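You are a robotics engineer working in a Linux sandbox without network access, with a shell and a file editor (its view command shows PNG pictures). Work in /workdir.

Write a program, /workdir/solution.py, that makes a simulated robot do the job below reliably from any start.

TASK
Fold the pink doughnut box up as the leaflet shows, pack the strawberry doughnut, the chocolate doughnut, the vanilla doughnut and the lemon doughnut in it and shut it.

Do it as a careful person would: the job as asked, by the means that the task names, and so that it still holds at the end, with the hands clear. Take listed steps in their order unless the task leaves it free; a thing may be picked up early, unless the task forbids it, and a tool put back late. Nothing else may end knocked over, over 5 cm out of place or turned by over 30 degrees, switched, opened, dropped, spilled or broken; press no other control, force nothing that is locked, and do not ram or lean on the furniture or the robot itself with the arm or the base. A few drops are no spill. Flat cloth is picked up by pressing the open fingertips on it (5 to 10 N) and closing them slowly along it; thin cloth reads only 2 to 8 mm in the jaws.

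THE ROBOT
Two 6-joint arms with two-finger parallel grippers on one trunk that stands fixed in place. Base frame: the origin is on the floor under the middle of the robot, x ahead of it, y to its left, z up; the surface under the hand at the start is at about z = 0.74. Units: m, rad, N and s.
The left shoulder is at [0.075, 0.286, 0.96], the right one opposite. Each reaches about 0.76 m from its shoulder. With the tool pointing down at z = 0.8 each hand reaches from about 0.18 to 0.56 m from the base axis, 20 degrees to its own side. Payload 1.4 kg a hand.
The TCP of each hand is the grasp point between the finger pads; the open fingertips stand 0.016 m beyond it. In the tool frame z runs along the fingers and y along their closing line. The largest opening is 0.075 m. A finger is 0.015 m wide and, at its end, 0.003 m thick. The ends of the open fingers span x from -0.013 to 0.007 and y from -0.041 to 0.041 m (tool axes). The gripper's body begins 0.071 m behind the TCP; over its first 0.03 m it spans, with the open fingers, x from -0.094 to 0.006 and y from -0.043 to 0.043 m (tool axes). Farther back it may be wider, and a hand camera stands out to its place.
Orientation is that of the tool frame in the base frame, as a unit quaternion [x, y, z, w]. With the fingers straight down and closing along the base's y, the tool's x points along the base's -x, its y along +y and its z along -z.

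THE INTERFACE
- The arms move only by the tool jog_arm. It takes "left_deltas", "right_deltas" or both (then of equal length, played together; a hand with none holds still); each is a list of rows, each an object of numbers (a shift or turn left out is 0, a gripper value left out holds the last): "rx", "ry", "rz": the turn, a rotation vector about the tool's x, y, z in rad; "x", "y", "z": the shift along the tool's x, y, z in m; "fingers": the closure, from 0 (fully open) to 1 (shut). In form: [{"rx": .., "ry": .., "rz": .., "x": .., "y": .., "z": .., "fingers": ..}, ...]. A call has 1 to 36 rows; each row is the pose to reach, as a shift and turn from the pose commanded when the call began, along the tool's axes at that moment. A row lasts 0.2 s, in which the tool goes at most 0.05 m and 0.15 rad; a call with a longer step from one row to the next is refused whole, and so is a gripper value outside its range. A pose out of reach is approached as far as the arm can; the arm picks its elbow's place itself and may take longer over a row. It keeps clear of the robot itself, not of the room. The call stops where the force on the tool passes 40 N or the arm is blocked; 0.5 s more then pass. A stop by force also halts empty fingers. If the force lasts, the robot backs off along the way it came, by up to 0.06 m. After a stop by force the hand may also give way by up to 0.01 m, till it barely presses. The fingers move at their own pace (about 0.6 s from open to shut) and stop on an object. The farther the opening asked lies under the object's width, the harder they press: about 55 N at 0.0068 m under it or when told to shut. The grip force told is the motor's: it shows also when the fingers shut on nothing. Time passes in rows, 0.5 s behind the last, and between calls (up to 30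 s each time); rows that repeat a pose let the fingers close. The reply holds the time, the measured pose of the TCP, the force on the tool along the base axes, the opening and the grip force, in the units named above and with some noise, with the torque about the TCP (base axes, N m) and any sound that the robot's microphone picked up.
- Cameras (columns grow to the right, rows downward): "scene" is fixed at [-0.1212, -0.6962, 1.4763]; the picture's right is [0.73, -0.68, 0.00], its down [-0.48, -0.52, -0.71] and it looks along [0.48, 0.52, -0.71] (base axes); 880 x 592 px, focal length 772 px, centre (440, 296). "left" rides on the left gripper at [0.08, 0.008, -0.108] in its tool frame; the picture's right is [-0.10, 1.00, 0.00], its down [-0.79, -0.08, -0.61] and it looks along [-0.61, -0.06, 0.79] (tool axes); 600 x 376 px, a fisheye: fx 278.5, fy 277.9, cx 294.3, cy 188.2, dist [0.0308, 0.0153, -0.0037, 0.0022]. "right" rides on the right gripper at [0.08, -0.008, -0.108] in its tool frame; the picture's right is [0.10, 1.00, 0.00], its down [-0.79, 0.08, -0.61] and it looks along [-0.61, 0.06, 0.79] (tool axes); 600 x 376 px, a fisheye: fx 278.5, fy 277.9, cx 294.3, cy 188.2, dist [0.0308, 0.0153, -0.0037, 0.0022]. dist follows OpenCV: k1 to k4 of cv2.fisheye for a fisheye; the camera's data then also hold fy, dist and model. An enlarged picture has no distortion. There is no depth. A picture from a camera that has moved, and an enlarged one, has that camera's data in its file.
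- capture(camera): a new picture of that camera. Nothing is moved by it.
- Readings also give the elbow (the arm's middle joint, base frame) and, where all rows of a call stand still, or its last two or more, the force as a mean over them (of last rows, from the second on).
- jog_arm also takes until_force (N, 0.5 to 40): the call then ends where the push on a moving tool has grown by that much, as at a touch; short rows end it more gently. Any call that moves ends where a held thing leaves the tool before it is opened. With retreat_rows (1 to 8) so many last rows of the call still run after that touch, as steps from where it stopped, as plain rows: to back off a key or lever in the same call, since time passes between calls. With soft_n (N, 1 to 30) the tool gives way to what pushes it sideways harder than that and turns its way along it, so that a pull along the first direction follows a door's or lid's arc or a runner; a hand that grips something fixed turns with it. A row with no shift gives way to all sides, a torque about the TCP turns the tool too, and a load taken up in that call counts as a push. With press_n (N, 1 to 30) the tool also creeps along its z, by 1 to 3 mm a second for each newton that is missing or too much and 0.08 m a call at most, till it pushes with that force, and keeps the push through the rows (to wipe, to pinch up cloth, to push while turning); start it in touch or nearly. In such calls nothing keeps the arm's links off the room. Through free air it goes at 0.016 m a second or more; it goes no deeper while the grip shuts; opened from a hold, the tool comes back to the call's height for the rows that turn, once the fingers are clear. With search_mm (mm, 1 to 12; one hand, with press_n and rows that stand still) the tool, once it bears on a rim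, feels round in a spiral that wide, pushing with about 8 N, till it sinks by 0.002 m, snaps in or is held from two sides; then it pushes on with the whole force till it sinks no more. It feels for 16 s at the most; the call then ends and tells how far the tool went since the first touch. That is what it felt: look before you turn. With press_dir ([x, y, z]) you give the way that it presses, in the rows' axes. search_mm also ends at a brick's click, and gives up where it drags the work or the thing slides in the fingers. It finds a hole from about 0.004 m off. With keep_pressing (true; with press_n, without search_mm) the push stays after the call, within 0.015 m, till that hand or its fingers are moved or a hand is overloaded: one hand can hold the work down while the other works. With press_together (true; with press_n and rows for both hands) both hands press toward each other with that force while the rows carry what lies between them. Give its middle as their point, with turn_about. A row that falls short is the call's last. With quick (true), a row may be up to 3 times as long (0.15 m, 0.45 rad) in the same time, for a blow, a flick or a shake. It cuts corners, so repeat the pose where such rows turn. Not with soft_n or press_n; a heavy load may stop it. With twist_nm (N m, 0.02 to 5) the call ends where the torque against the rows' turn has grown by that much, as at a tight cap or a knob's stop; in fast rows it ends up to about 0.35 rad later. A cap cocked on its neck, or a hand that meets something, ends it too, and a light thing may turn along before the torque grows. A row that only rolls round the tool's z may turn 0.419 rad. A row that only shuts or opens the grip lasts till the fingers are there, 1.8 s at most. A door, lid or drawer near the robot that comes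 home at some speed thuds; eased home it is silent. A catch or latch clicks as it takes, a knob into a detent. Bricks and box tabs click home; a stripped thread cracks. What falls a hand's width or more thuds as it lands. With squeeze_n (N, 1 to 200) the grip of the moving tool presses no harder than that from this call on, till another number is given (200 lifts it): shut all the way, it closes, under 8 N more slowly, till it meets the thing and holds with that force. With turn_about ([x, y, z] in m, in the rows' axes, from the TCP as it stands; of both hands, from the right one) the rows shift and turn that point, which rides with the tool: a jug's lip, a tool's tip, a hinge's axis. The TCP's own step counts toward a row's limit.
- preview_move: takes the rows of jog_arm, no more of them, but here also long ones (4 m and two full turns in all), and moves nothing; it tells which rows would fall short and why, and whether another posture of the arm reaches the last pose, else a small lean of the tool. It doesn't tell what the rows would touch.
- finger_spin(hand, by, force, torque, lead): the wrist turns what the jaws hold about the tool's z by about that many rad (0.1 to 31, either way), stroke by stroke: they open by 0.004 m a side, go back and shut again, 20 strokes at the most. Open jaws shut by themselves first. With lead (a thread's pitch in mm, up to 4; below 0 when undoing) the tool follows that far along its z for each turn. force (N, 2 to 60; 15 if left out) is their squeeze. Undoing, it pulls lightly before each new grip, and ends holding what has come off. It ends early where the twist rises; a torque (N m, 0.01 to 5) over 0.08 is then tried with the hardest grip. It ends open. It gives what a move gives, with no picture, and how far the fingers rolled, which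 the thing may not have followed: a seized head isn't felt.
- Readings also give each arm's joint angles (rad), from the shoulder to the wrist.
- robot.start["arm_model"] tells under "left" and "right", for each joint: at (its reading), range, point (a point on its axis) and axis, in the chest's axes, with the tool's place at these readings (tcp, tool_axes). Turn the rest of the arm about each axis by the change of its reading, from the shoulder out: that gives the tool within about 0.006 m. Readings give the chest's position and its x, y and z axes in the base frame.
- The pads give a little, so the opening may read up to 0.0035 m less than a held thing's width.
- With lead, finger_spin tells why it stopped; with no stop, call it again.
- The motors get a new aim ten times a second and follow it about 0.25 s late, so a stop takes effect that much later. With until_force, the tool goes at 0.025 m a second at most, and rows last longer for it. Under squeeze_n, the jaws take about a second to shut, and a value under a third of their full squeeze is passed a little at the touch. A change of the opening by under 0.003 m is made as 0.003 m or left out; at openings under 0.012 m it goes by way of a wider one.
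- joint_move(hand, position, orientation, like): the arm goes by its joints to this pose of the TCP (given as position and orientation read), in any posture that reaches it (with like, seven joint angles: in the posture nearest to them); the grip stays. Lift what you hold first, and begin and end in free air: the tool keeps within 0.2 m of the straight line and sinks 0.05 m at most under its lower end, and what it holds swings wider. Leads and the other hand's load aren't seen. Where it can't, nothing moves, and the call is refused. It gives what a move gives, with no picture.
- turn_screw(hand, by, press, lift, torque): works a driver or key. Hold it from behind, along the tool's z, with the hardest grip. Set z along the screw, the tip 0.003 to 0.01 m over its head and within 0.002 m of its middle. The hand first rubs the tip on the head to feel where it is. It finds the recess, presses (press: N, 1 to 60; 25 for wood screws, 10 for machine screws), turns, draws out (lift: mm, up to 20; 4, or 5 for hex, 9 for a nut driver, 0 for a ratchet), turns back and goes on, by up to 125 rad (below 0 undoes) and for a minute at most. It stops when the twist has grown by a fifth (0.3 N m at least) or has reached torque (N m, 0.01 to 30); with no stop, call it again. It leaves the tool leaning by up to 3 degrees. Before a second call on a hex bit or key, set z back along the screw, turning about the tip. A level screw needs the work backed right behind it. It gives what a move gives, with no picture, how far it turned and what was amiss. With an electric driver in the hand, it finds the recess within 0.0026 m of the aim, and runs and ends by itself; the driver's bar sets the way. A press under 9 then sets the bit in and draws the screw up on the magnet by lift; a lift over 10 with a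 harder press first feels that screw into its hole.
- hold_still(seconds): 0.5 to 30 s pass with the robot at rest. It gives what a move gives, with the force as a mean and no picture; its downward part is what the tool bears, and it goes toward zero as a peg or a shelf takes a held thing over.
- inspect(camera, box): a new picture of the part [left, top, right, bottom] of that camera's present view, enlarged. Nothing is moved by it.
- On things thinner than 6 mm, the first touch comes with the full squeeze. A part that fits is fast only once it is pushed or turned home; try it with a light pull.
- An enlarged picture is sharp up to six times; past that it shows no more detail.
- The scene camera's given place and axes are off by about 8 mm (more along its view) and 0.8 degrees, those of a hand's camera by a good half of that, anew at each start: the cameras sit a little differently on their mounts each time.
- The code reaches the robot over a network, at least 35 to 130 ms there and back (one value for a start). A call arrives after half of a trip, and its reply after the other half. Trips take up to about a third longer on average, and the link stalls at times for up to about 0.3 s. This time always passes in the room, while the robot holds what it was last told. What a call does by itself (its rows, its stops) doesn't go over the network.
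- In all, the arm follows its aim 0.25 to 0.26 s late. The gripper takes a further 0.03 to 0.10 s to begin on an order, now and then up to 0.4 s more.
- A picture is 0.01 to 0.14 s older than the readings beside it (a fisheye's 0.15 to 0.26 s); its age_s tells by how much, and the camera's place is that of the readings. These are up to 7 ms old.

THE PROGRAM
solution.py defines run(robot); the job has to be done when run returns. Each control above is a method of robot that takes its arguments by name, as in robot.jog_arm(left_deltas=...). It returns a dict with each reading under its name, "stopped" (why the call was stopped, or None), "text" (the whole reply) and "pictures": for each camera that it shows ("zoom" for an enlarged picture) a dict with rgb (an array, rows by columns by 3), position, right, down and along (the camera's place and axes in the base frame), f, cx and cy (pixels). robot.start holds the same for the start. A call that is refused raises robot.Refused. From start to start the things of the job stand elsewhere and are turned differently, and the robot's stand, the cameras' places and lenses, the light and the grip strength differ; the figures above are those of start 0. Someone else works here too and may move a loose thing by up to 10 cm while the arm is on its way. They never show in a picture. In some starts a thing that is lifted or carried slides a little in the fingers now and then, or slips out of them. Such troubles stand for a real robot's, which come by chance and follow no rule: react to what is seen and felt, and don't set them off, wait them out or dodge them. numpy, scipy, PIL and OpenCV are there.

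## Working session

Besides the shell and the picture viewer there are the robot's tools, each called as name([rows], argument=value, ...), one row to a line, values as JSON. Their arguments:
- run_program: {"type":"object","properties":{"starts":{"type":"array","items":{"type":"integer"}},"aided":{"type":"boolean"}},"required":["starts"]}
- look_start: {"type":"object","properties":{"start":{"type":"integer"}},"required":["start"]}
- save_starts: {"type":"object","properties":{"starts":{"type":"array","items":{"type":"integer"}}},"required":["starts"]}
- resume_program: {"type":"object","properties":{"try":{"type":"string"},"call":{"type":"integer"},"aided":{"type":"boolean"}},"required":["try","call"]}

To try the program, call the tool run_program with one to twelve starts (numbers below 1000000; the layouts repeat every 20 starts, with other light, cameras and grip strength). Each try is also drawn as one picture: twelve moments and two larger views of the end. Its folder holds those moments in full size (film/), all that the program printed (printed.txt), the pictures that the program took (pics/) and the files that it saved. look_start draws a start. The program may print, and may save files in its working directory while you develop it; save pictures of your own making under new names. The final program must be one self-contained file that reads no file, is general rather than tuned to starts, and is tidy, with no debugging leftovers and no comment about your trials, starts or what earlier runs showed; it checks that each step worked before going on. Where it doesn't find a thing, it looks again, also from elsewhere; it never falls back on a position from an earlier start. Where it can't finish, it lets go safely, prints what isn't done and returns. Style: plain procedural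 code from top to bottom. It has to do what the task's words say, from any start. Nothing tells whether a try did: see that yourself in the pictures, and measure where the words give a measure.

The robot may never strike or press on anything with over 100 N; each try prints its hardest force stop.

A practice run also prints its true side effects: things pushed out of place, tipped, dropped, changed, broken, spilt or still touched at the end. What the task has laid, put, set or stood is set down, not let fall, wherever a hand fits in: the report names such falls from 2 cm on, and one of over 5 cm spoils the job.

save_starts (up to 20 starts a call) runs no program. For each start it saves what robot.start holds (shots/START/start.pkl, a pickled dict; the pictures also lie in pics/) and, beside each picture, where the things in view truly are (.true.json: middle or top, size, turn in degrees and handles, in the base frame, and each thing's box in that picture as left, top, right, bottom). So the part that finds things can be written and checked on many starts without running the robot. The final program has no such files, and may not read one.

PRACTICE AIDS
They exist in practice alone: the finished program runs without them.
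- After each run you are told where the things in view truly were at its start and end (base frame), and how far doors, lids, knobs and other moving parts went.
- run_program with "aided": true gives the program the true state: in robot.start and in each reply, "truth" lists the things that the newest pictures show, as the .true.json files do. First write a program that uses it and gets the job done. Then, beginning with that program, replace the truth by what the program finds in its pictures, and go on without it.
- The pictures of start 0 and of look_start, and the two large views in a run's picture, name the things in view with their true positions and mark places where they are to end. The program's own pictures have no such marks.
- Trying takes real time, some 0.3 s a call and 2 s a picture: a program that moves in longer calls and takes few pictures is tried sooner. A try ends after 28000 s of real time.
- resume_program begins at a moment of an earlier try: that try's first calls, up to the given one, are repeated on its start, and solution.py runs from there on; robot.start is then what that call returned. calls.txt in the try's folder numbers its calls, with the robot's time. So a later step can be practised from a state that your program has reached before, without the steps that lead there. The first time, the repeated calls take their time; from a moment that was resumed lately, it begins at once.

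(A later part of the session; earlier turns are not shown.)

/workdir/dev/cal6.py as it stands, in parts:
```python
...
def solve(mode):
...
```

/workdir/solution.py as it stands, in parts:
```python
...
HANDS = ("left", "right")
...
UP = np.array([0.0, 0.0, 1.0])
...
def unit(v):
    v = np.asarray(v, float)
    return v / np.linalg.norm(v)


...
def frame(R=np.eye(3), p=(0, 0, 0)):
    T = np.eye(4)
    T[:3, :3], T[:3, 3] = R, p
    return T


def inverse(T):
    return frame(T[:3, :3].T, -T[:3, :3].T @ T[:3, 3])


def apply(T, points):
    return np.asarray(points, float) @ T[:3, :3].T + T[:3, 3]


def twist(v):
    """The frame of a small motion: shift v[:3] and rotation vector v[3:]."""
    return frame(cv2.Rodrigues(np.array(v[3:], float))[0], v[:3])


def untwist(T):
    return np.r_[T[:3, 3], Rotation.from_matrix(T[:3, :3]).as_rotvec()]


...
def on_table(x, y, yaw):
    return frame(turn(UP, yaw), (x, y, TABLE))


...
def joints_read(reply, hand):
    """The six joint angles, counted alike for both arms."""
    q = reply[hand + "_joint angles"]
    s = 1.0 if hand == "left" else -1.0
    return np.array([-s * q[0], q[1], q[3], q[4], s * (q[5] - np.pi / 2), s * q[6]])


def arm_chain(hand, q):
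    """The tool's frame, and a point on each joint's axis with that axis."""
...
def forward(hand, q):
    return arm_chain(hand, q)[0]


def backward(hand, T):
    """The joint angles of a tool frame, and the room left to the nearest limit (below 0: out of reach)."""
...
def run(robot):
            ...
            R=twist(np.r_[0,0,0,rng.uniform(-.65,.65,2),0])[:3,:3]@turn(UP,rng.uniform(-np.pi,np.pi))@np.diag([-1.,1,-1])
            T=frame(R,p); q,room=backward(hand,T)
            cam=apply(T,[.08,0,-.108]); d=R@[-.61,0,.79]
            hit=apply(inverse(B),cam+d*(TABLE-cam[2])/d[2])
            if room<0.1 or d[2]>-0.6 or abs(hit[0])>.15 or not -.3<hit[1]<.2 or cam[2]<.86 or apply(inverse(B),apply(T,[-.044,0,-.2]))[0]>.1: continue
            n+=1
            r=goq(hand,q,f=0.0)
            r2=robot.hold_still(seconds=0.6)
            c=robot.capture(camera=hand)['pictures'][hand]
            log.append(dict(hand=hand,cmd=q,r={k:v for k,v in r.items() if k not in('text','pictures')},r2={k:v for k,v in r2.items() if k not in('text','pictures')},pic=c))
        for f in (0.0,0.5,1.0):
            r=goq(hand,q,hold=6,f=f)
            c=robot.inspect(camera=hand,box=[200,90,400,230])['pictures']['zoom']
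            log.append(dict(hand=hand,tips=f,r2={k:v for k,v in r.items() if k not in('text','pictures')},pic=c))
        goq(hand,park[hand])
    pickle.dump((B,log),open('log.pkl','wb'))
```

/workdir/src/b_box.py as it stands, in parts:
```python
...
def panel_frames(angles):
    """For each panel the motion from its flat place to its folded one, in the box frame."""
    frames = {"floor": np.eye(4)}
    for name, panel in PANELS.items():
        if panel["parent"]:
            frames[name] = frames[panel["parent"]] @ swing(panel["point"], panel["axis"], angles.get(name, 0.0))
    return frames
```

```bash
cd /workdir
cat > src/c_model.py <<'E'


# ---------------------------------------------------------------- what is known of the arms, cameras and box
# One estimate with its covariance holds each arm's errors, the cameras' mounts, the box's place and its creases.

CREASES = [name for name in PANELS if name != "floor"]
ARM_AT = {"left": 0, "right": 30}
SCENE_AT, BOX_AT, CREASE_AT = 60, 66, 69
# For each joint: zero error, camera mount, sag under load, play under load, play against the motor.
ARM_GUESS = np.r_[np.zeros(12), 0, 1.5, 0.3, 6, 5, 5, 0, 0, 0, 2, 1.5, 3, -3, -1.2, 0, -0.5, -1, -1] / 1000
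ARM_DOUBT = np.r_[10, 30, 30, 40, 40, 40, 3, 3, 5, 8, 8, 8, 0.1, 1, 1.5, 4, 6, 6,
                  0.1, 0.1, 0.1, 1.5, 1.5, 3, 1.5, 0.7, 0.7, 0.7, 1, 1] / 1000
STIFFNESS = np.array([80.0, 80.0, 80.0, 40.0, 10.0, 10.0])
TIP = 0.016


def camera_frame(picture):
    U, _, V = np.linalg.svd(np.column_stack([picture["right"], picture["down"], picture["along"]]))
    return frame(U @ V, picture["position"])


def tool_read(reply, hand):
    return frame(Rotation.from_quat(reply[hand + "_orientation"]).as_matrix(), reply[hand + "_position"])


def new_state(robot):
    start = robot.start
    doubt = np.r_[ARM_DOUBT, ARM_DOUBT, 0.007, 0.007, 0.012, [0.012] * 3, 0.1, 0.1, 0.5, [0.002] * len(CREASES)]
    S = {"robot": robot, "x": np.r_[ARM_GUESS, ARM_GUESS, np.zeros(9 + len(CREASES))], "P": np.diag(doubt ** 2),
         "q": {}, "aim": {}, "width": {}, "mount": {}, "drag": {}, "way": {}}
    note_readings(S, start)
    for hand in HANDS:
        S["aim"][hand] = S["q"][hand].copy()
        S["mount"][hand] = inverse(tool_read(start, hand)) @ camera_frame(start["pictures"][hand])
        S["drag"][hand] = np.array([np.zeros(6), np.ones(6)])
        S["way"][hand] = np.zeros(6)
    return S


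def note_readings(S, reply):
    S["reply"] = reply
    for hand in HANDS:
        q = joints_read(reply, hand)
        T, points, axes = arm_chain(hand, q)
        J = np.c_[np.cross(axes, T[:3, 3] - points) / 0.0002, axes / 0.0015].T
        miss = np.r_[(reply[hand + "_position"] - T[:3, 3]) / 0.0002,
                     untwist(tool_read(reply, hand) @ inverse(T))[3:] / 0.0015]
        S["q"][hand] = q + np.linalg.solve(J.T @ J + np.eye(6) / 0.0015 ** 2, J.T @ miss)
        S["width"][hand] = reply[hand + "_grip_width"]


def joint_torques(hand, q, point, force):
    """The torques about the joints of a force that acts at a point of the tool."""
    T, points, axes = arm_chain(hand, q)
    return np.sum(axes * np.cross(apply(T, point) - points, force), axis=1)


def weight_torques(hand, q):
    T, points, axes = arm_chain(hand, q)
    centres = np.array([(points[1] + points[2]) / 2, (points[2] + points[3]) / 2, 0.3 * points[3] + 0.7 * points[4],
                        apply(T, (-0.044, 0, -0.16)), apply(T, (-0.04, 0, -0.085))])
    weights = 9.81 * np.array([1.2, 1.0, 0.45, 0.4, 0.55])
    arms = np.einsum("jk,jlk->jl", axes, np.cross(centres[None] - points[:, None], -UP))
    return np.sum(arms * weights * (np.arange(2, 7)[None] > np.arange(6)[:, None]), axis=1)


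def joint_errors(errors, load, lead):
    """How far the links lie from the motors' readings, under this load and with the aim leading by so much."""
    return (errors[:6] + errors[12:18] * load + errors[18:24] * np.tanh(load / 0.05)
            + errors[24:30] * np.tanh(lead / 0.005))


def arm_errors(S, hand):
    return S["x"][ARM_AT[hand]:ARM_AT[hand] + 30]


def true_joints(S, hand):
    q = S["q"][hand]
    return q + joint_errors(arm_errors(S, hand), weight_torques(hand, q), S["aim"][hand] - q)


def true_tool(S, hand):
    return forward(hand, true_joints(S, hand))


def box_frame(S):
    return on_table(*S["x"][BOX_AT:BOX_AT + 3])


def crease_angles(S):
    return dict(zip(CREASES, S["x"][CREASE_AT:]))


def expect(S, index, value, doubt):
    """Replace what is known of one number by a guess."""
    S["x"][index] = value
    S["P"][index, :] = S["P"][:, index] = 0.0
    S["P"][index, index] = doubt ** 2


def expect_crease(S, name, degrees, doubt):
    expect(S, CREASE_AT + CREASES.index(name), np.radians(degrees), np.radians(doubt))


def box_may_have_moved(S, shift):
    for k, doubt in enumerate((shift, shift, 6 * shift)):
        S["P"][BOX_AT + k, BOX_AT + k] += doubt ** 2
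E
cat > src/d_see.py <<'E'


# ---------------------------------------------------------------- seeing the box

def project(picture, points):
    """Pixels of points that are given in the camera's frame."""
    x, y, z = points[..., 0], points[..., 1], points[..., 2]
    if picture.get("model") == "fisheye":
        r = np.hypot(x, y) + 1e-12
        t = np.arctan2(r, z)
        scale = t * np.polyval(np.r_[picture["dist"][::-1], 1.0], np.minimum(t, 1.5) ** 2) / r
    else:
        scale = 1 / np.maximum(z, 1e-3)
    return np.stack([picture["cx"] - 0.5 + picture["f"] * scale * x,
                     picture["cy"] - 0.5 + picture.get("fy", picture["f"]) * scale * y], axis=-1)


def sample(image, pixels):
    """The image's values at these pixels, and zero outside."""
    pixels = np.clip(pixels, -100, 3000).astype(np.float32)
    flat = pixels.reshape(len(pixels), -1, 2)
    return cv2.remap(image, flat[..., 0], flat[..., 1], cv2.INTER_LINEAR).reshape(pixels.shape[:-1])


def inside_outline(outline, points, margin=0.0):
    hull = cv2.convexHull(np.float32(outline))[:, 0].astype(float)
    edges = np.roll(hull, -1, axis=0) - hull
    normals = np.c_[edges[:, 1], -edges[:, 0]] / np.linalg.norm(edges, axis=1)[:, None]
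    return np.all(points[..., :2] @ normals.T - np.sum(hull * normals, axis=1) < margin, axis=-1)


def make_rim():
    """Points along the card's cut edges: panel, flat place, outward normal."""
    rim = []
    for index, (name, panel) in enumerate(PANELS.items()):
        for outline in [panel["outline"]] + (SLOTS if name == "floor" else []):
            for a, b in zip(outline, np.roll(outline, -1, axis=0)):
                length = np.linalg.norm(b - a)
                normal = np.array([b[1] - a[1], a[0] - b[0]]) / length
                count = int(length / 0.004)
                for k in range(count):
                    p = a + (b - a) * (k + 0.5) / count
                    joined = [other for key, other in PANELS.items()
                              if (other["parent"] == name or key == panel["parent"])
                              and inside_outline(other["outline"], p + 0.001 * normal)]
                    if not joined:
                        rim.append(np.r_[index, p, 0, normal, 0])
    rim = np.array(rim)
    return rim[:, 0].astype(int), rim[:, 1:4], rim[:, 4:7]


RIM_PANEL, RIM_POINT, RIM_NORMAL = make_rim()
CARRIES = np.eye(len(PANELS), dtype=bool)
for _child, _panel in enumerate(PANELS.values()):
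    if _panel["parent"]:
        CARRIES[:, _child] |= CARRIES[:, list(PANELS).index(_panel["parent"])]


def first_hit(frames, eye, points):
    """Along the rays from the eye through the points: the share of the way to the first panel met, and its index."""
    share, hit = np.full(len(points), np.inf), np.full(len(points), -1)
    for index, (name, panel) in enumerate(PANELS.items()):
        back = inverse(frames[name])
        e, p = apply(back, eye), apply(back, points)
        for face in (0.0, CARD):
            t = (face - e[2]) / np.where(np.abs(p[:, 2] - e[2]) < 1e-9, 1e-9, p[:, 2] - e[2])
            spot = e + t[:, None] * (p - e)
            meets = (t > 0) & (t < share) & inside_outline(panel["outline"], spot)
            if name == "floor":
                meets &= ~(inside_outline(SLOTS[0], spot) | inside_outline(SLOTS[1], spot))
            share[meets], hit[meets] = t[meets], index
    return share, hit


def visible_rim(angles, eye):
    """The rim points at which, seen from the eye, the pink face ends against something that is not pink."""
    frames = panel_frames(angles)
    F = np.array(list(frames.values()))[RIM_PANEL]
    R = F[:, :3, :3]
    normal, face = np.einsum("nij,nj->ni", R, RIM_NORMAL), R[:, :, 2]
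    point = np.einsum("nij,nj->ni", R, RIM_POINT) + F[:, :3, 3]
    from_top = np.sum((eye - point) * face, axis=1) > CARD / 2
    flat = RIM_POINT + np.outer(from_top * CARD, UP)
    point += face * (from_top * CARD)[:, None]
    distance = np.linalg.norm(eye - point, axis=1)
    sight = (eye - point) / distance[:, None]
    tangent = np.cross(face, normal)
    across = np.cross(tangent, sight)
    across *= (np.sign(np.sum(across * normal, axis=1)) / np.linalg.norm(across, axis=1))[:, None]
    clear = first_hit(frames, eye, point - 0.002 * normal)[0] > 1 - 0.002 / distance
    clear &= first_hit(frames, eye, point + 0.001 * across)[0] > 1 - 0.004 / distance
    bare = (first_hit(frames, eye, point + 0.0035 * across)[1] < 0) | (np.sum(sight * normal, axis=1) > 0.5)
    keep = clear & bare & (np.abs(np.sum(sight * face, axis=1)) > 0.15)
    return RIM_PANEL[keep], flat[keep], RIM_NORMAL[keep]


def pinkness(picture):
    """How pink each pixel is, and where the dark robot hides the view."""
    rgb = picture["rgb"].astype(np.float32)
    pink = cv2.GaussianBlur((rgb[..., 0] + rgb[..., 2]) / 2 - rgb[..., 1], (0, 0), 0.6)
    bright = cv2.GaussianBlur(rgb.max(axis=2), (0, 0), 1.0)
    card = np.median(bright[pink >= np.percentile(pink, 97)])
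    dark = cv2.morphologyEx(np.uint8(bright < 0.42 * card), cv2.MORPH_OPEN, np.ones((7, 7)))
    seen = cv2.erode(1 - dark, np.ones((9, 9)), borderValue=0)
    return pink / np.percentile(pink, 97), seen.astype(np.float32)


def camera_model(S, camera, picture):
    """A function that gives the camera's true frame for an estimate."""
    if camera == "scene":
        return lambda x: camera_frame(picture) @ twist(x[SCENE_AT:SCENE_AT + 6])
    q = S["q"][camera]
    load, lead = weight_torques(camera, q), S["aim"][camera] - q

    def true_frame(x):
        errors = x[ARM_AT[camera]:ARM_AT[camera] + 30]
        return forward(camera, q + joint_errors(errors, load, lead)) @ S["mount"][camera] @ twist(errors[6:12])
    return true_frame


def fit_box(S, camera, picture, reach=12):
    """Update the estimate by the card's edges in a picture; gives the share of them that was found."""
    pink, seen = pinkness(picture)
    true_frame = camera_model(S, camera, picture)
    size = len(S["x"])
    shake = np.r_[[0.0005] * 3, [0.002] * 3] * (0.1 if camera == "scene" else 1.0)
    prior = np.linalg.inv(np.block([[S["P"], np.zeros((size, 6))], [np.zeros((6, size)), np.diag(shake ** 2)]]))
    guess = np.r_[S["x"], np.zeros(6)]
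    x = guess.copy()
    own = range(SCENE_AT, SCENE_AT + 6) if camera == "scene" else range(ARM_AT[camera], ARM_AT[camera] + 30)
    placing = np.r_[own, BOX_AT:BOX_AT + 3, size:size + 6]

    def view(x):
        return inverse(true_frame(x) @ twist(x[size:])) @ on_table(*x[BOX_AT:BOX_AT + 3])

    for radius in [r for r in (40, 28, 18, 12, 8, 5, 3, 3) if r <= reach]:
        V = view(x)
        angles = dict(zip(CREASES, x[CREASE_AT:size]))
        panel, flat, normal = visible_rim(angles, inverse(V)[:3, 3])
        frames = V @ np.array(list(panel_frames(angles).values()))
        R = frames[panel, :3, :3]
        points = np.einsum("nij,nj->ni", R, flat) + frames[panel, :3, 3]
        pixels = project(picture, points)
        slope = np.stack([project(picture, points + 1e-5 * e) - pixels for e in np.eye(3)], axis=-1) / 1e-5
        along = np.einsum("nij,njk,nk->ni", slope, R, np.cross(UP, normal))
        out = np.c_[along[:, 1], -along[:, 0]] / np.linalg.norm(along, axis=1)[:, None]
        out *= np.sign(np.einsum("ni,nij,njk,nk->n", out, slope, R, normal))[:, None]
        steps = np.arange(-radius - 2, radius + 2.1, 0.5)
        line = pixels[:, None] + steps[None, :, None] * out[:, None]
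        values, clear = sample(pink, line), sample(seen, line)
        fall = (values[:, :-4] - values[:, 4:]) * (clear[:, 2:-2] > 0.9)
        fall = (fall[:, :-2] + fall[:, 1:-1] + fall[:, 2:]) / 3
        steps = steps[3:-3]
        best = np.clip(np.argmax(fall * np.exp(-0.5 * (steps / radius) ** 2), axis=1), 1, len(steps) - 2)
        a, b, c = (fall[np.arange(len(best)), best + k] for k in (-1, 0, 1))
        miss = steps[best] + np.clip(0.25 * (a - c) / np.minimum(a - 2 * b + c, -1e-6), -0.5, 0.5)
        shown = (clear[:, clear.shape[1] // 2] > 0.9) & (np.hypot(points[:, 0], points[:, 1]) < 2.2 * points[:, 2])
        found = shown & (b > 0.2)
        pull = np.einsum("ni,nij->nj", out, slope)
        J = np.zeros((len(points), size + 6))
        shifts = np.array([untwist(view(x + 1e-6 * np.eye(size + 6)[k]) @ inverse(V)) / 1e-6 for k in placing])
        J[:, placing] = np.c_[pull, np.cross(points, pull)] @ shifts.T
        for k, name in enumerate(CREASES):
            F = frames[k + 1]
            moves = np.cross(F[:3, :3] @ PANELS[name]["axis"], points - apply(F, PANELS[name]["point"]))
            J[:, CREASE_AT + k] = np.sum(pull * moves, axis=1) * CARRIES[k + 1, panel]
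        step = np.zeros(size + 6)
        for scale in (radius, radius / 2, radius / 4, radius / 6, radius / 6):
            weight = found / (1 + ((miss - J @ step) / max(scale, 0.7)) ** 2) ** 2
            noise = max(0.7, scale) ** 2
            H = prior + J.T @ (J * weight[:, None]) / noise
            step = np.linalg.solve(H, J.T @ (weight * miss) / noise - prior @ (x - guess))
        x += step
    S["x"], S["P"] = x[:size], np.linalg.inv(H)[:size, :size]
    S["dbg"] = (pixels, weight, shown, panel)
    return np.sum(weight > 0.3) / max(np.sum(shown), 30)


def look(S, camera, reach=12):
    picture = S["robot"].capture(camera=camera)["pictures"][camera]
    return fit_box(S, camera, picture, reach)


def fit_fingertips(S, hand):
    """Update the camera's mount by where the open or shut fingertips show."""
    picture = S["robot"].inspect(camera=hand, box=[200, 90, 400, 230])["pictures"]["zoom"]
    bright = picture["rgb"].max(axis=2)
    dark = cv2.morphologyEx(np.uint8(bright < 0.55 * np.median(bright[:280])), cv2.MORPH_OPEN, np.ones((5, 5)))
    labels = cv2.connectedComponents(dark)[1]
    half = S["width"][hand] / 2 + 0.002
    at = ARM_AT[hand] + 6
    for y in ((-half, half) if half > 0.005 else (0.0,)):
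        def pixel(mount):
            return project(picture, apply(inverse(S["mount"][hand] @ twist(mount)), (0.005, y, TIP)))
        mount = S["x"][at:at + 6]
        guess = pixel(mount)
        rows, columns = np.nonzero(np.isin(labels, np.setdiff1d(labels[-1], [0])))
        near = (np.abs(columns - guess[0]) < 60) & (np.abs(rows - guess[1]) < 70)
        if near.sum() < 200:
            return False
        top = rows[near].min()
        miss = np.array([columns[near & (rows < top + 6)].mean(), top]) - guess
        J = np.zeros((2, len(S["x"])))
        J[:, at:at + 6] = np.column_stack([(pixel(mount + 1e-6 * e) - guess) / 1e-6 for e in np.eye(6)])
        spread = J @ S["P"] @ J.T + 1.5 ** 2 * np.eye(2)
        if miss @ np.linalg.solve(spread, miss) > 25:
            return False
        gain = S["P"] @ J.T @ np.linalg.inv(spread)
        S["x"], S["P"] = S["x"] + gain @ miss, S["P"] - gain @ spread @ gain.T
    return True
E
cat > src/e_move.py <<'E'


# ---------------------------------------------------------------- moving

def tool_pose(point, fingers, front, spot=(0.0, 0.0, TIP)):
    """The tool frame with this spot of it at the point, its z along `fingers` and its x toward `front`."""
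    z = unit(fingers)
    y = unit(np.cross(z, front))
    R = np.column_stack([np.cross(y, z), y, z])
    return frame(R, np.asarray(point) - R @ spot)


def friction(load):
    """How far the aim has to lead each joint to move it."""
    return np.array([4, 5, 5, 12, 13, 10]) / 1000 + np.array([0, 1.8, 2.6, 2, 0, 0]) * np.abs(load) / 1000


def motor_angles(S, hand, T, way):
    """The readings at which the tool truly has this frame, and the load on the joints there."""
    q = backward(hand, T)[0]
    load = weight_torques(hand, q)
    return q - joint_errors(arm_errors(S, hand), load, 0.01 * way), load


def aims_for(S, hand, poses, pushes=None):
    """The joint aims that lead the soft arm along these true frames, pushing with these forces at the tip."""
    bias, scale = S["drag"][hand]
    way, before, aims = S["way"][hand], true_joints(S, hand), []
    for k, T in enumerate(poses):
        q = backward(hand, T)[0]
        way = np.clip(way + (q - before) / 0.003, -1, 1)
        before = q
        q, load = motor_angles(S, hand, T, way)
        aim = q + bias + 0.9 * way * scale * friction(load)
        if pushes is not None:
            torques = joint_torques(hand, q, (0, 0, TIP), pushes[k])
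            aim += torques * (1 / STIFFNESS + arm_errors(S, hand)[12:18])
        aims.append(aim)
    S["way"][hand] = way
    return aims


def play(S, aims, widths=None, **options):
    """Send joint aims and openings, row by row, with more rows where a step is too long."""
    widths = widths or {}
    count = max(len(rows) for rows in aims.values())
    steps, last = [], {hand: S["aim"][hand] for hand in aims}
    for k in range(count):
        goal = {hand: rows[min(k, len(rows) - 1)] for hand, rows in aims.items()}
        moves = [untwist(inverse(forward(hand, last[hand])) @ forward(hand, goal[hand])) for hand in aims]
        parts = int(max(max(np.linalg.norm(v[:3]) / 0.042, np.linalg.norm(v[3:]) / 0.135) for v in moves)) + 1
        steps += [(k, {hand: last[hand] + (goal[hand] - last[hand]) * (i + 1) / parts for hand in aims})
                  for i in range(parts)]
        last = goal
    for first in range(0, len(steps), 36):
        chunk, deltas = steps[first:first + 36], {}
        for hand in aims:
            back = inverse(forward(hand, S["aim"][hand]))
            rows = deltas[hand + "_deltas"] = []
            for k, goal in chunk:
                rows.append(dict(zip(("x", "y", "z", "rx", "ry", "rz"),
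                                     untwist(back @ forward(hand, goal[hand])).tolist())))
                if hand in widths:
                    width = np.ravel(widths[hand])
                    rows[-1]["fingers"] = float(np.clip(1 - width[min(k, len(width) - 1)] / 0.075, 0, 1))
            S["aim"][hand] = chunk[-1][1][hand]
        reply = S["robot"].jog_arm(**deltas, **options)
        note_readings(S, reply)
        if reply["stopped"]:
            print("stopped:", reply["stopped"])
            return False
    return True


def between(A, B, count):
    """Frames from A, left out, to B; the fingertip goes straight."""
    spin = untwist(inverse(A) @ B)[3:]
    a, b = apply(A, (0, 0, TIP)), apply(B, (0, 0, TIP))
    poses = []
    for share in np.arange(1, count + 1) / count:
        R = A[:3, :3] @ cv2.Rodrigues(spin * share)[0]
        poses.append(frame(R, a + share * (b - a) - TIP * R[:, 2]))
    return poses


def follow(S, hand, poses, width=None, pushes=None, rest=1):
    aims = aims_for(S, hand, poses, pushes)
    return play(S, {hand: aims + aims[-1:] * rest}, None if width is None else {hand: width})


def glide(S, hand, T, width=None, speed=0.08, rest=2):
    """Go straight to a true frame."""
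    now = true_tool(S, hand)
    v = untwist(inverse(now) @ T)
    count = int(max(np.linalg.norm(v[:3]) / (0.2 * speed), np.linalg.norm(v[3:]) / 0.1)) + 1
    return follow(S, hand, between(now, T, count), width, rest=rest)


def swing_arms(S, goals, widths=None):
    """Go by the joints to these true joint angles."""
    aims = {}
    for hand, goal in goals.items():
        now = true_joints(S, hand)
        v = untwist(inverse(forward(hand, now)) @ forward(hand, goal))
        count = int(max(np.linalg.norm(v[:3]) / 0.035, np.linalg.norm(v[3:]) / 0.12, np.abs(goal - now).max() / 0.12)) + 1
        shares = np.r_[np.arange(1, count + 1) / (count + 0.3), 1, 1]
        aims[hand] = aims_for(S, hand, [forward(hand, now + share * (goal - now)) for share in shares])
    return play(S, aims, widths)


def learn_friction(S, hand):
    """Fit the friction to how far the joints lag behind their aims after a free move."""
    q, way = S["q"][hand], S["way"][hand]
    bias, scale = S["drag"][hand]
    size = friction(weight_torques(hand, q))
    miss = (S["aim"][hand] - q - bias - way * scale * size) * (np.abs(way) > 0.99)
    S["drag"][hand] = np.array([bias + 0.15 * miss, np.clip(scale + 0.15 * miss * way / size, 0.4, 2.0)])


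def settle(S, hand, T, within=0.0012, tries=3):
    """Correct the aim, in free air, till the fingertip is where this frame has it."""
    for _ in range(tries):
        if np.linalg.norm(apply(true_tool(S, hand), (0, 0, TIP)) - apply(T, (0, 0, TIP))) < within:
            return True
        q, lead = S["q"][hand], S["aim"][hand] - S["q"][hand]
        miss = backward(hand, T)[0] - true_joints(S, hand)
        bias, scale = S["drag"][hand]
        way = np.sign(miss)
        needed = bias + 0.9 * way * scale * friction(weight_torques(hand, q))
        aim = q + miss + way * np.maximum(way * lead, way * needed)
        moves = np.abs(miss) > 0.0015
        S["way"][hand] = np.where(moves, way, S["way"][hand])
        play(S, {hand: [np.where(moves, aim, S["aim"][hand])] * 2})
    return False
E
cat > dev/dbg.py <<'E'


# ---- dev helpers
import pickle
np.set_printoptions(precision=1, suppress=True, linewidth=200)
def keep(S, name='S'):
    pickle.dump({k: v for k, v in S.items() if k not in ('robot', 'reply', 'dbg')}, open(name + '.pkl', 'wb'))
def truth(S, r=None):
    r = r or S['robot'].capture(camera='scene')
    d = {}
    for t in r.get('truth', []):
        n = t['name'].replace('pink doughnut box', '').strip() or 'box'
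        n = n.replace('right', 'near').replace('left', 'far').replace(' wall', '').replace('wall ', '').replace('lid ', '')
        d[n] = t
    return d
def tell(S, label='', r=None):
    d = truth(S, r)
    b = d.get('box')
    print('%.0f' % S['reply']['time'], label, {k: v['now'] for k, v in d.items() if abs(v.get('now', 0)) > 0.5},
          (b['centre'], round((b['yaw'] + 360) % 360 - 180, 1), b['tilt']) if b else '')
    return d
def snap(S, point=(0, 0, 0.03), half=0.13):
    c = S.setdefault('scene0', {k: v for k, v in S['robot'].start['pictures']['scene'].items() if k != 'rgb'}) if 'scene0' not in S else S['scene0']
    P = apply(inverse(camera_frame(c)), apply(box_frame(S), point)); u, v = project(c, P); h = c['f'] * half / P[2]
    return S['robot'].inspect(camera='scene', box=[int(max(0, u - 1.486 * h)), int(max(0, v - h)), int(min(880, u + 1.486 * h)), int(min(592, v + h))])
def tip(S, hand, spot=(0, 0, TIP)):
    return 1000 * apply(inverse(box_frame(S)) @ true_tool(S, hand), spot)
def BP(S, point, fingers, front, spot=(0.0, 0.0, TIP)):
    return box_frame(S) @ tool_pose(np.array(point) / 1000, fingers, front, spot)
def lean(degrees, toward):
    """finger direction when the hand's top leans toward this horizontal direction"""
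    a = np.radians(degrees)
    return -np.cos(a) * UP - np.sin(a) * unit(np.r_[toward, 0.0])
def init_truth(S):
    t = truth(S, S['robot'].start)['box']
    for k, (v, s) in enumerate(zip((*t['centre'][:2], np.radians((t['yaw'] + 360) % 360 - 180)), (0.01, 0.01, 0.03))):
        expect(S, BOX_AT + k, v, s)
PARK = {'left': np.array([-0.3, 0.1, 1.5, 1.4, 0, 0]), 'right': np.array([-0.3, 0.1, 1.5, 1.4, 0, 0])}
def calibrate(S):
    for h in HANDS:
        print(h, fit_box(S, h, S['robot'].start['pictures'][h], 40))
    print('scene', fit_box(S, 'scene', S['robot'].start['pictures']['scene'], 28))
    for h, s in (('left', 1), ('right', -1)):
        o = 'left' if h == 'right' else 'right'
        swing_arms(S, {o: PARK[o]})
        for k, (p, f, x) in enumerate((((0, 60 * s, 130), lean(20, (0, s)), (-1, 0, 0)), ((-30, 60 * s, 90), lean(30, (-1, s)), (0, s, 0)), ((20, 40 * s, 80), lean(30, (.3, s)), (.7, s, 0)), ((-60, 40 * s, 70), lean(25, (-1, s * .5)), (-1, -.2 * s, 0)))):
            q, room = backward(h, BP(S, p, f, x))
            if room < 0.05:
                print('no reach', h, k); continue
            swing_arms(S, {h: q}, {h: 0.075 if k < 3 else 0.0}); learn_friction(S, h)
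            before = tip(S, h)
            print(h, k, 'miss', before - p, '%.2f' % look(S, h, 28), tip(S, h) - before, fit_fingertips(S, h) if k in (1, 3) else '')
        print(arm_errors(S, h)[:12] * 1000, S['drag'][h] * [[1000], [1]])
    print(S['x'][BOX_AT:BOX_AT + 3] * 1000)
E
cat > dev/exp1.py <<'E'
def run(robot):
    S = new_state(robot); init_truth(S); calibrate(S)
    swing_arms(S, {'left': PARK['left']}, {'left': 0.03})
    keep(S)
    # stiffness: press the shut tips on the floor panel
    h = 'right'
    T = BP(S, (0, 0, 20), lean(15, (0, -1)), (0, -1, 0))
    swing_arms(S, {h: backward(h, T)[0]}); print(tip(S, h)); settle(S, h, T); print(tip(S, h))
    T = BP(S, (0, 0, 3), lean(15, (0, -1)), (0, -1, 0))
    glide(S, h, T, speed=0.03); print(tip(S, h))
    for F in ((0, 0, -3), (0, 0, -6), (0, 0, -10), (0, 0, -15), (4, 0, -15), (-4, 0, -15), (0, 4, -15), (0, -4, -15), (0, 0, -15), (0,0,-5)):
        q0 = S['q'][h]; way = S['way'][h].copy()
        aim = motor_angles(S, h, T, way)[0] + joint_torques(h, q0, (0, 0, TIP), np.array(F, float)) / STIFFNESS
        play(S, {h: [aim] * 4}); r = S['reply']
        print(F, tip(S, h), r[h + '_mean force'], r[h + '_torque'], 'lead', 1000 * (S['aim'][h] - S['q'][h]), 'tau', 1000*joint_torques(h, q0, (0, 0, TIP), np.array(r[h + '_mean force'])))
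    glide(S, h, BP(S, (0, 0, 60), lean(15, (0, -1)), (0, -1, 0)))
    print(tip(S, h)); tell(S)
E
cat > mk.sh <<'E'
#!/bin/sh
cd /workdir; cat src/[a-e]_*.py dev/dbg.py "$@" > solution.py; python3 -c "import solution"
E
chmod +x mk.sh; ./mk.sh dev/exp1.py; cat > dev/t_fit.py <<'E'
import sys,time; sys.path.insert(0,'/workdir')
from solution import *
class R: pass
for i in (0,2,5,9):
    r=R(); r.start=pickle.load(open(f'/workdir/shots/{i}/start.pkl','rb'))
    import json; r.start['truth']=json.load(open(f'/workdir/shots/{i}/pics/000_right.true.json'))['things']
    S=new_state(r); init_truth(S); x0=S['x'][BOX_AT:BOX_AT+3].copy(); t=time.time()
    print([round(float(fit_box(S,h,r.start['pictures'][h],40)),2) for h in ('left','right','scene')],(S['x'][BOX_AT:BOX_AT+3]-x0)*1000,arm_errors(S,'left')[:6]*1000,time.time()-t)
E
python3 dev/t_fit.py
```

```text
[0.94, 0.9, 0.95] [8.7 3.8 6.7] [  4.1   6.4 -17.2  10.9   5.5  -8.9] 0.9694256782531738
[0.94, 0.95, 0.77] [ 6.6 -4.7 -9.9] [ -6.2 -13.   -9.2 -14.  -47.3 -40.5] 0.7280850410461426
[0.87, 0.89, 0.99] [-8.5 -0.7 -0.6] [  3.1  16.6 -20.4  54.8 -15.9   3.5] 0.7040379047393799
[0.94, 1.0, 0.91] [ 7.5  2.4 19.5] [-1.1  0.1 -7.  24.4 23.6 24.2] 0.8498218059539795
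```

run_program(starts=[2], aided=true)

```text
start 2: the program ran to its end; ended at 55 s after 34 calls; force stops 0; side effects: none; picture: runs/005_start2/film.png
truly, at the start (base frame, m): pink doughnut box middle [0.439, -0.141, 0.741], turned 176.0 degrees; strawberry doughnut middle [0.399, 0.247, 0.755], turned 175.0 degrees; pink doughnut box inside top [0.439, -0.143, 0.743], turned 176.0 degrees; chocolate doughnut middle [0.392, 0.162, 0.755], turned -114.0 degrees; vanilla doughnut middle [0.484, 0.241, 0.754], turned -44.0 degrees; lemon doughnut middle [0.477, 0.156, 0.755], turned 25.0 degrees; pink doughnut box right side middle [0.324, -0.133, 0.741], turned to 0.0 degrees (shut 90.0, open 0.0); doughnut tray middle [0.438, 0.201, 0.745], turned -94.0 degrees; pink doughnut box right front ear middle [0.333, -0.01, 0.741], turned to -0.0 degrees (shut 90.0, open 0.0); pink doughnut box right back ear middle [0.315, -0.252, 0.741], turned to 0.0 degrees (shut 90.0, open 0.0); pink doughnut box inner wall middle [0.452, 0.034, 0.741], turned to 0.0 degrees (shut 90.0, open 0.0); pink doughnut box front wall middle [0.448, -0.021, 0.741], turned to -0.0 degrees (shut 90.0, open 0.0); pink doughnut box wall top middle [0.45, 0.007, 0.741], turned to 0.0 degrees (shut 90.0, open 0.0); pink doughnut box back wall middle [0.43, -0.261, 0.741], turned to 0.0 degrees (shut 90.0, open 0.0); pink doughnut box left side middle [0.555, -0.149, 0.741], turned to 0.0 degrees (shut 90.0, open 0.0); pink doughnut box right lid wing middle [0.316, -0.372, 0.741], turned to 0.0 degrees (shut 90.0, open 0.0)
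truly, at the end (base frame, m): pink doughnut box middle [0.439, -0.141, 0.742], turned 176.0 degrees; strawberry doughnut middle [0.399, 0.247, 0.755], turned 175.0 degrees; pink doughnut box inside top [0.439, -0.143, 0.743], turned 176.0 degrees; chocolate doughnut middle [0.392, 0.162, 0.755], turned -114.0 degrees; vanilla doughnut middle [0.484, 0.241, 0.754], turned -44.0 degrees; lemon doughnut middle [0.477, 0.156, 0.755], turned 25.0 degrees; pink doughnut box left side middle [0.555, -0.149, 0.742], turned to 0.0 degrees (shut 90.0, open 0.0); pink doughnut box back wall middle [0.43, -0.261, 0.742], turned to 0.0 degrees (shut 90.0, open 0.0); pink doughnut box right side middle [0.324, -0.133, 0.742], turned to 0.0 degrees (shut 90.0, open 0.0); pink doughnut box front wall middle [0.448, -0.021, 0.742], turned to 0.0 degrees (shut 90.0, open 0.0); pink doughnut box wall top middle [0.45, 0.007, 0.742], turned to -0.0 degrees (shut 90.0, open 0.0); pink doughnut box left back ear middle [0.546, -0.269, 0.742], turned to 0.0 degrees (shut 90.0, open 0.0); pink doughnut box right back ear middle [0.315, -0.252, 0.742], turned to 0.0 degrees (shut 90.0, open 0.0); pink doughnut box left front ear middle [0.563, -0.027, 0.742], turned to 0.0 degrees (shut 90.0, open 0.0); pink doughnut box right front ear middle [0.333, -0.01, 0.742], turned to 0.0 degrees (shut 90.0, open 0.0); pink doughnut box inner wall middle [0.452, 0.034, 0.742], turned to 0.0 degrees (shut 90.0, open 0.0)
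truly, parts that move: pink doughnut box right side turns from 90 (shut) to 0 (open) degrees: 0 at the start, 0 to 0 on the way, 0 at the end; pink doughnut box right front ear turns from 90 (shut) to 0 (open) degrees: -0 at the start, -0 to -0 on the way, 0 at the end; pink doughnut box right back ear turns from 90 (shut) to 0 (open) degrees: 0 at the start, 0 to 0 on the way, 0 at the end; pink doughnut box inner wall turns from 90 (shut) to 0 (open) degrees: 0 at the start, 0 to 0 on the way, 0 at the end; pink doughnut box front wall turns from 90 (shut) to 0 (open) degrees: -0 at the start, -0 to -0 on the way, 0 at the end; pink doughnut box wall top turns from 90 (shut) to 0 (open) degrees: 0 at the start, 0 to 0 on the way, -0 at the end; pink doughnut box back wall turns from 90 (shut) to 0 (open) degrees: 0 at the start, 0 to 0 on the way, 0 at the end; pink doughnut box left side turns from 90 (shut) to 0 (open) degrees: 0 at the start, 0 to 0 on the way, 0 at the end
left 0.9433333333333334
right 0.9496221662468514
scene 0.7706855791962175
no reach left 0
left 1 miss [-2.5  1.2 -0.1] 0.98 [ 9.2  2.7 -2.4] True
no reach left 2
left 3 miss [-0.7  0.8 -1. ] 0.88 [ 0.1  0.6 -0.2] True
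[  6.  -20.7  12.3 -36.7 -44.8 -50.   -2.3  -2.2  -6.9   4.1  -7.    2.3] [[ 0.1  0.6 -2.7  1.   0.1  0.8]
 [ 0.9  1.   0.9  1.   1.   1.2]]
right 0 miss [ 0.  -2.  -1.2] 0.97 [ 0.3 -2.9 -2.8] 
right 1 miss [-2.1 -1.5 -2. ] 0.91 [1.1 1.8 3.5] True
no reach right 2
right 3 miss [0.9 1.6 0.8] 0.89 [0.1 0.7 0.3] True
[ 11.9  -0.3  -5.1 -14.7 -38.5  -0.9   0.8  -1.8  -4.9   1.5   1.2  -0.2] [[ 0.5 -1.   0.3 -0.8  0.  -0.3]
 [ 1.3  1.   0.9  1.1  1.   1.2]]
[ 442.8 -143.   -75.1]
[-1.6  0.3 20.5]
[-3.2 -1.3 16.5]
[-0.1 -1.4  3.8]
(0, 0, -3) [-0.5 -0.7  4.1] [0.61, 0.6, 2.85] [0.01, 0.01, -0.02] lead [ -1.7  14.1  14.4 -11.9  -1.8   4.4] tau [  132.2 -1278.7  -918.3  -220.5    94.3    20.2]
(0, 0, -6) [-0.7 -1.2  3.7] [1.18, 0.61, 5.58] [-0.03, 0.04, -0.03] lead [ -1.1  28.1  21.3 -10.8  -5.1   4.5] tau [   45.8 -2456.7 -1711.   -376.3    88.3    41.1]
(0, 0, -10) [-0.9 -1.3  3. ] [1.53, 0.58, 10.04] [-0.05, 0.03, 0.05] lead [-1.1 46.9 29.9 -7.8 -9.5  5. ] tau [  -20.  -4258.4 -2772.4  -482.1   109.1    49.7]
(0, 0, -15) [-1.9 -0.2  2.5] [-1.57, -0.45, 14.29] [0.02, -0.02, -0.01] lead [ -4.1  69.9  42.8  -7.6 -11.9   5.1] tau [   75.3 -5202.7 -2320.2   345.9   186.6   -88.6]
(4, 0, -15) [-0.6 -1.7  2.7] [-4.41, -0.18, 13.11] [-0.02, -0.02, -0.05] lead [ -7.5  59.9  24.1 -31.  -35.8  22.7] tau [  623.1 -4183.9 -1017.6  1024.3   406.2  -212.4]
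(-4, 0, -15) [-2.2 -1.   2.2] [2.28, -0.23, 17.43] [-0.05, -0.02, 0.05] lead [  1.6  83.5  53.7  23.3  13.6 -10.8] tau [ -440.  -7222.3 -4482.8  -631.1   -17.2    76.5]
(0, 4, -15) [-1.4 -0.9  2.5] [-0.68, -3.2, 16.06] [-0.07, -0.04, 0.0] lead [12.9 69.3 28.  -8.2 49.6  5. ] tau [-1095.1 -5830.9 -2604.8   380.1  -329.7   -42.5]
(0, -4, -15) [-0.7 -2.4  2.4] [-0.47, 3.25, 15.01] [0.06, 0.03, -0.03] lead [-17.9  77.3  42.8  10.1 -77.5   6.4] tau [ 1298.1 -5989.3 -3441.5  -287.2   774.4   -54.4]
(0, 0, -15) [-1.6 -0.3  2.3] [-1.65, -0.12, 14.89] [-0.01, -0.03, 0.01] lead [-3.9 72.9 35.8  1.4 -9.4  6.2] tau [  208.5 -5434.8 -2458.6   322.5   232.6   -90.5]
(0, 0, -5) [-1.3  0.5  3.5] [-1.45, -0.73, 8.88] [0.01, -0.04, 0.01] lead [-4.4 26.4 11.4 -1.5 -2.1  5.4] tau [  -48.3 -3097.6 -1192.2   365.9    65.1   -72.6]
[ 0.6 -0.7 57. ]
55  {} ([0.439, -0.141, 0.742], -4.0, 0)
```

```bash
cd /workdir; d=$(ls -d runs/* | tail -1); echo $d; cat $d/printed.txt; tail -12 $d/calls.txt
```

```text
runs/005_start2
left 0.9433333333333334
right 0.9496221662468514
scene 0.7706855791962175
no reach left 0
left 1 miss [-2.5  1.2 -0.1] 0.98 [ 9.2  2.7 -2.4] True
no reach left 2
left 3 miss [-0.7  0.8 -1. ] 0.88 [ 0.1  0.6 -0.2] True
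[  6.  -20.7  12.3 -36.7 -44.8 -50.   -2.3  -2.2  -6.9   4.1  -7.    2.3] [[ 0.1  0.6 -2.7  1.   0.1  0.8]
 [ 0.9  1.   0.9  1.   1.   1.2]]
right 0 miss [ 0.  -2.  -1.2] 0.97 [ 0.3 -2.9 -2.8] 
right 1 miss [-2.1 -1.5 -2. ] 0.91 [1.1 1.8 3.5] True
no reach right 2
right 3 miss [0.9 1.6 0.8] 0.89 [0.1 0.7 0.3] True
[ 11.9  -0.3  -5.1 -14.7 -38.5  -0.9   0.8  -1.8  -4.9   1.5   1.2  -0.2] [[ 0.5 -1.   0.3 -0.8  0.  -0.3]
 [ 1.3  1.   0.9  1.1  1.   1.2]]
[ 442.8 -143.   -75.1]
[-1.6  0.3 20.5]
[-3.2 -1.3 16.5]
[-0.1 -1.4  3.8]
(0, 0, -3) [-0.5 -0.7  4.1] [0.61, 0.6, 2.85] [0.01, 0.01, -0.02] lead [ -1.7  14.1  14.4 -11.9  -1.8   4.4] tau [  132.2 -1278.7  -918.3  -220.5    94.3    20.2]
(0, 0, -6) [-0.7 -1.2  3.7] [1.18, 0.61, 5.58] [-0.03, 0.04, -0.03] lead [ -1.1  28.1  21.3 -10.8  -5.1   4.5] tau [   45.8 -2456.7 -1711.   -376.3    88.3    41.1]
(0, 0, -10) [-0.9 -1.3  3. ] [1.53, 0.58, 10.04] [-0.05, 0.03, 0.05] lead [-1.1 46.9 29.9 -7.8 -9.5  5. ] tau [  -20.  -4258.4 -2772.4  -482.1   109.1    49.7]
(0, 0, -15) [-1.9 -0.2  2.5] [-1.57, -0.45, 14.29] [0.02, -0.02, -0.01] lead [ -4.1  69.9  42.8  -7.6 -11.9   5.1] tau [   75.3 -5202.7 -2320.2   345.9   186.6   -88.6]
(4, 0, -15) [-0.6 -1.7  2.7] [-4.41, -0.18, 13.11] [-0.02, -0.02, -0.05] lead [ -7.5  59.9  24.1 -31.  -35.8  22.7] tau [  623.1 -4183.9 -1017.6  1024.3   406.2  -212.4]
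(-4, 0, -15) [-2.2 -1.   2.2] [2.28, -0.23, 17.43] [-0.05, -0.02, 0.05] lead [  1.6  83.5  53.7  23.3  13.6 -10.8] tau [ -440.  -7222.3 -4482.8  -631.1   -17.2    76.5]
(0, 4, -15) [-1.4 -0.9  2.5] [-0.68, -3.2, 16.06] [-0.07, -0.04, 0.0] lead [12.9 69.3 28.  -8.2 49.6  5. ] tau [-1095.1 -5830.9 -2604.8   380.1  -329.7   -42.5]
(0, -4, -15) [-0.7 -2.4  2.4] [-0.47, 3.25, 15.01] [0.06, 0.03, -0.03] lead [-17.9  77.3  42.8  10.1 -77.5   6.4] tau [ 1298.1 -5989.3 -3441.5  -287.2   774.4   -54.4]
(0, 0, -15) [-1.6 -0.3  2.3] [-1.65, -0.12, 14.89] [-0.01, -0.03, 0.01] lead [-3.9 72.9 35.8  1.4 -9.4  6.2] tau [  208.5 -5434.8 -2458.6   322.5   232.6   -90.5]
(0, 0, -5) [-1.3  0.5  3.5] [-1.45, -0.73, 8.88] [0.01, -0.04, 0.01] lead [-4.4 26.4 11.4 -1.5 -2.1  5.4] tau [  -48.3 -3097.6 -1192.2   365.9    65.1   -72.6]
[ 0.6 -0.7 57. ]
55  {} ([0.439, -0.141, 0.742], -4.0, 0)
23 40.4 s jog_arm
24 41.8 s jog_arm
25 43.2 s jog_arm
26 44.6 s jog_arm
27 46.1 s jog_arm
28 47.5 s jog_arm
29 48.9 s jog_arm
30 50.5 s jog_arm
31 52.0 s jog_arm
32 53.4 s jog_arm
33 55.3 s jog_arm
34 55.4 s capture
```

```bash
cd /workdir
cat > dev/exp2.py <<'E'
def press(S, h, T, force, width=None):
    up = frame(p=(0, 0, 0.02)) @ T
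    swing_arms(S, {h: backward(h, frame(p=(0, 0, 0.05)) @ T)[0]}, None if width is None else {h: width})
    poses = between(true_tool(S, h), up, 2) + between(up, T, 4) + [T] * 2
    follow(S, h, poses, pushes=[np.zeros(3)] * 6 + [-force / 2 * UP, -force * UP])
def run(robot):
    S = new_state(robot); init_truth(S); calibrate(S)
    swing_arms(S, {'right': PARK['right']}, {'right': 0.03})
    T = BP(S, (40, 30, 3), lean(35, (-.3, 1)), (0, 1, 0)); print('room', backward('left', T)[1])
    press(S, 'left', T, 12, 0.04); print('holder', tip(S, 'left'))
    keep(S)
    h = 'right'; B = box_frame(S); X = B[:3, 0]
    w = 0.03
    def P(theta, beta, r=47.4, out=0):
        t = np.radians(theta)
        f = lean(beta, (-1, 0)); y = np.cross(f, (0, -1, 0)); s = -np.sign(y[2] if beta else 1)
        return BP(S, (-91.5 - r * np.cos(t) - out, 0, 1 + r * np.sin(t)), f, (0, -1, 0), (0, s * w / 2, TIP))
    print('room', backward(h, P(0, 35))[1], backward(h, P(120, 35))[1])
    press(S, h, P(0, 35, out=10), 1.5, w); spot = (0, w / 2, TIP) if tip(S, h, (0, w / 2, TIP))[2] < tip(S, h, (0, -w / 2, TIP))[2] else (0, -w / 2, TIP)
    print('down', tip(S, h, spot), S['reply'][h + '_wrist_force']); snap(S, (-0.12, 0, 0.02), 0.08)
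    follow(S, h, between(P(0, 35, out=10), P(0, 35), 4) + [P(0, 35)] * 2, pushes=[-1.5 * UP] * 4 + [2 * X - UP, 4 * X - UP])
    print('edge', tip(S, h, spot), S['reply'][h + '_wrist_force']); tell(S, 'edge', S['reply']); snap(S, (-0.12, 0, 0.02), 0.08)
    last = 0
    for th in (8, 16, 30, 45, 60, 75, 90):
        ths = np.linspace(last, th, 4)[1:]; last = th
        F = 4 if th <= 16 else 2 if th <= 30 else 0
        follow(S, h, [P(t, 35) for t in ths], pushes=[F * (X * np.cos(np.radians(t)) - UP * np.sin(np.radians(t))) for t in ths])
        print(th, tip(S, h, spot), S['reply'][h + '_wrist_force']); tell(S, '', S['reply'])
        if th in (16, 45, 90): snap(S, (-0.12, 0, 0.02), 0.08)
    glide(S, h, P(50, 35, r=90)); tell(S, 'free'); robot.hold_still(seconds=3); tell(S, 'free')
E
./mk.sh dev/exp2.py
```

```text
(no output)
```

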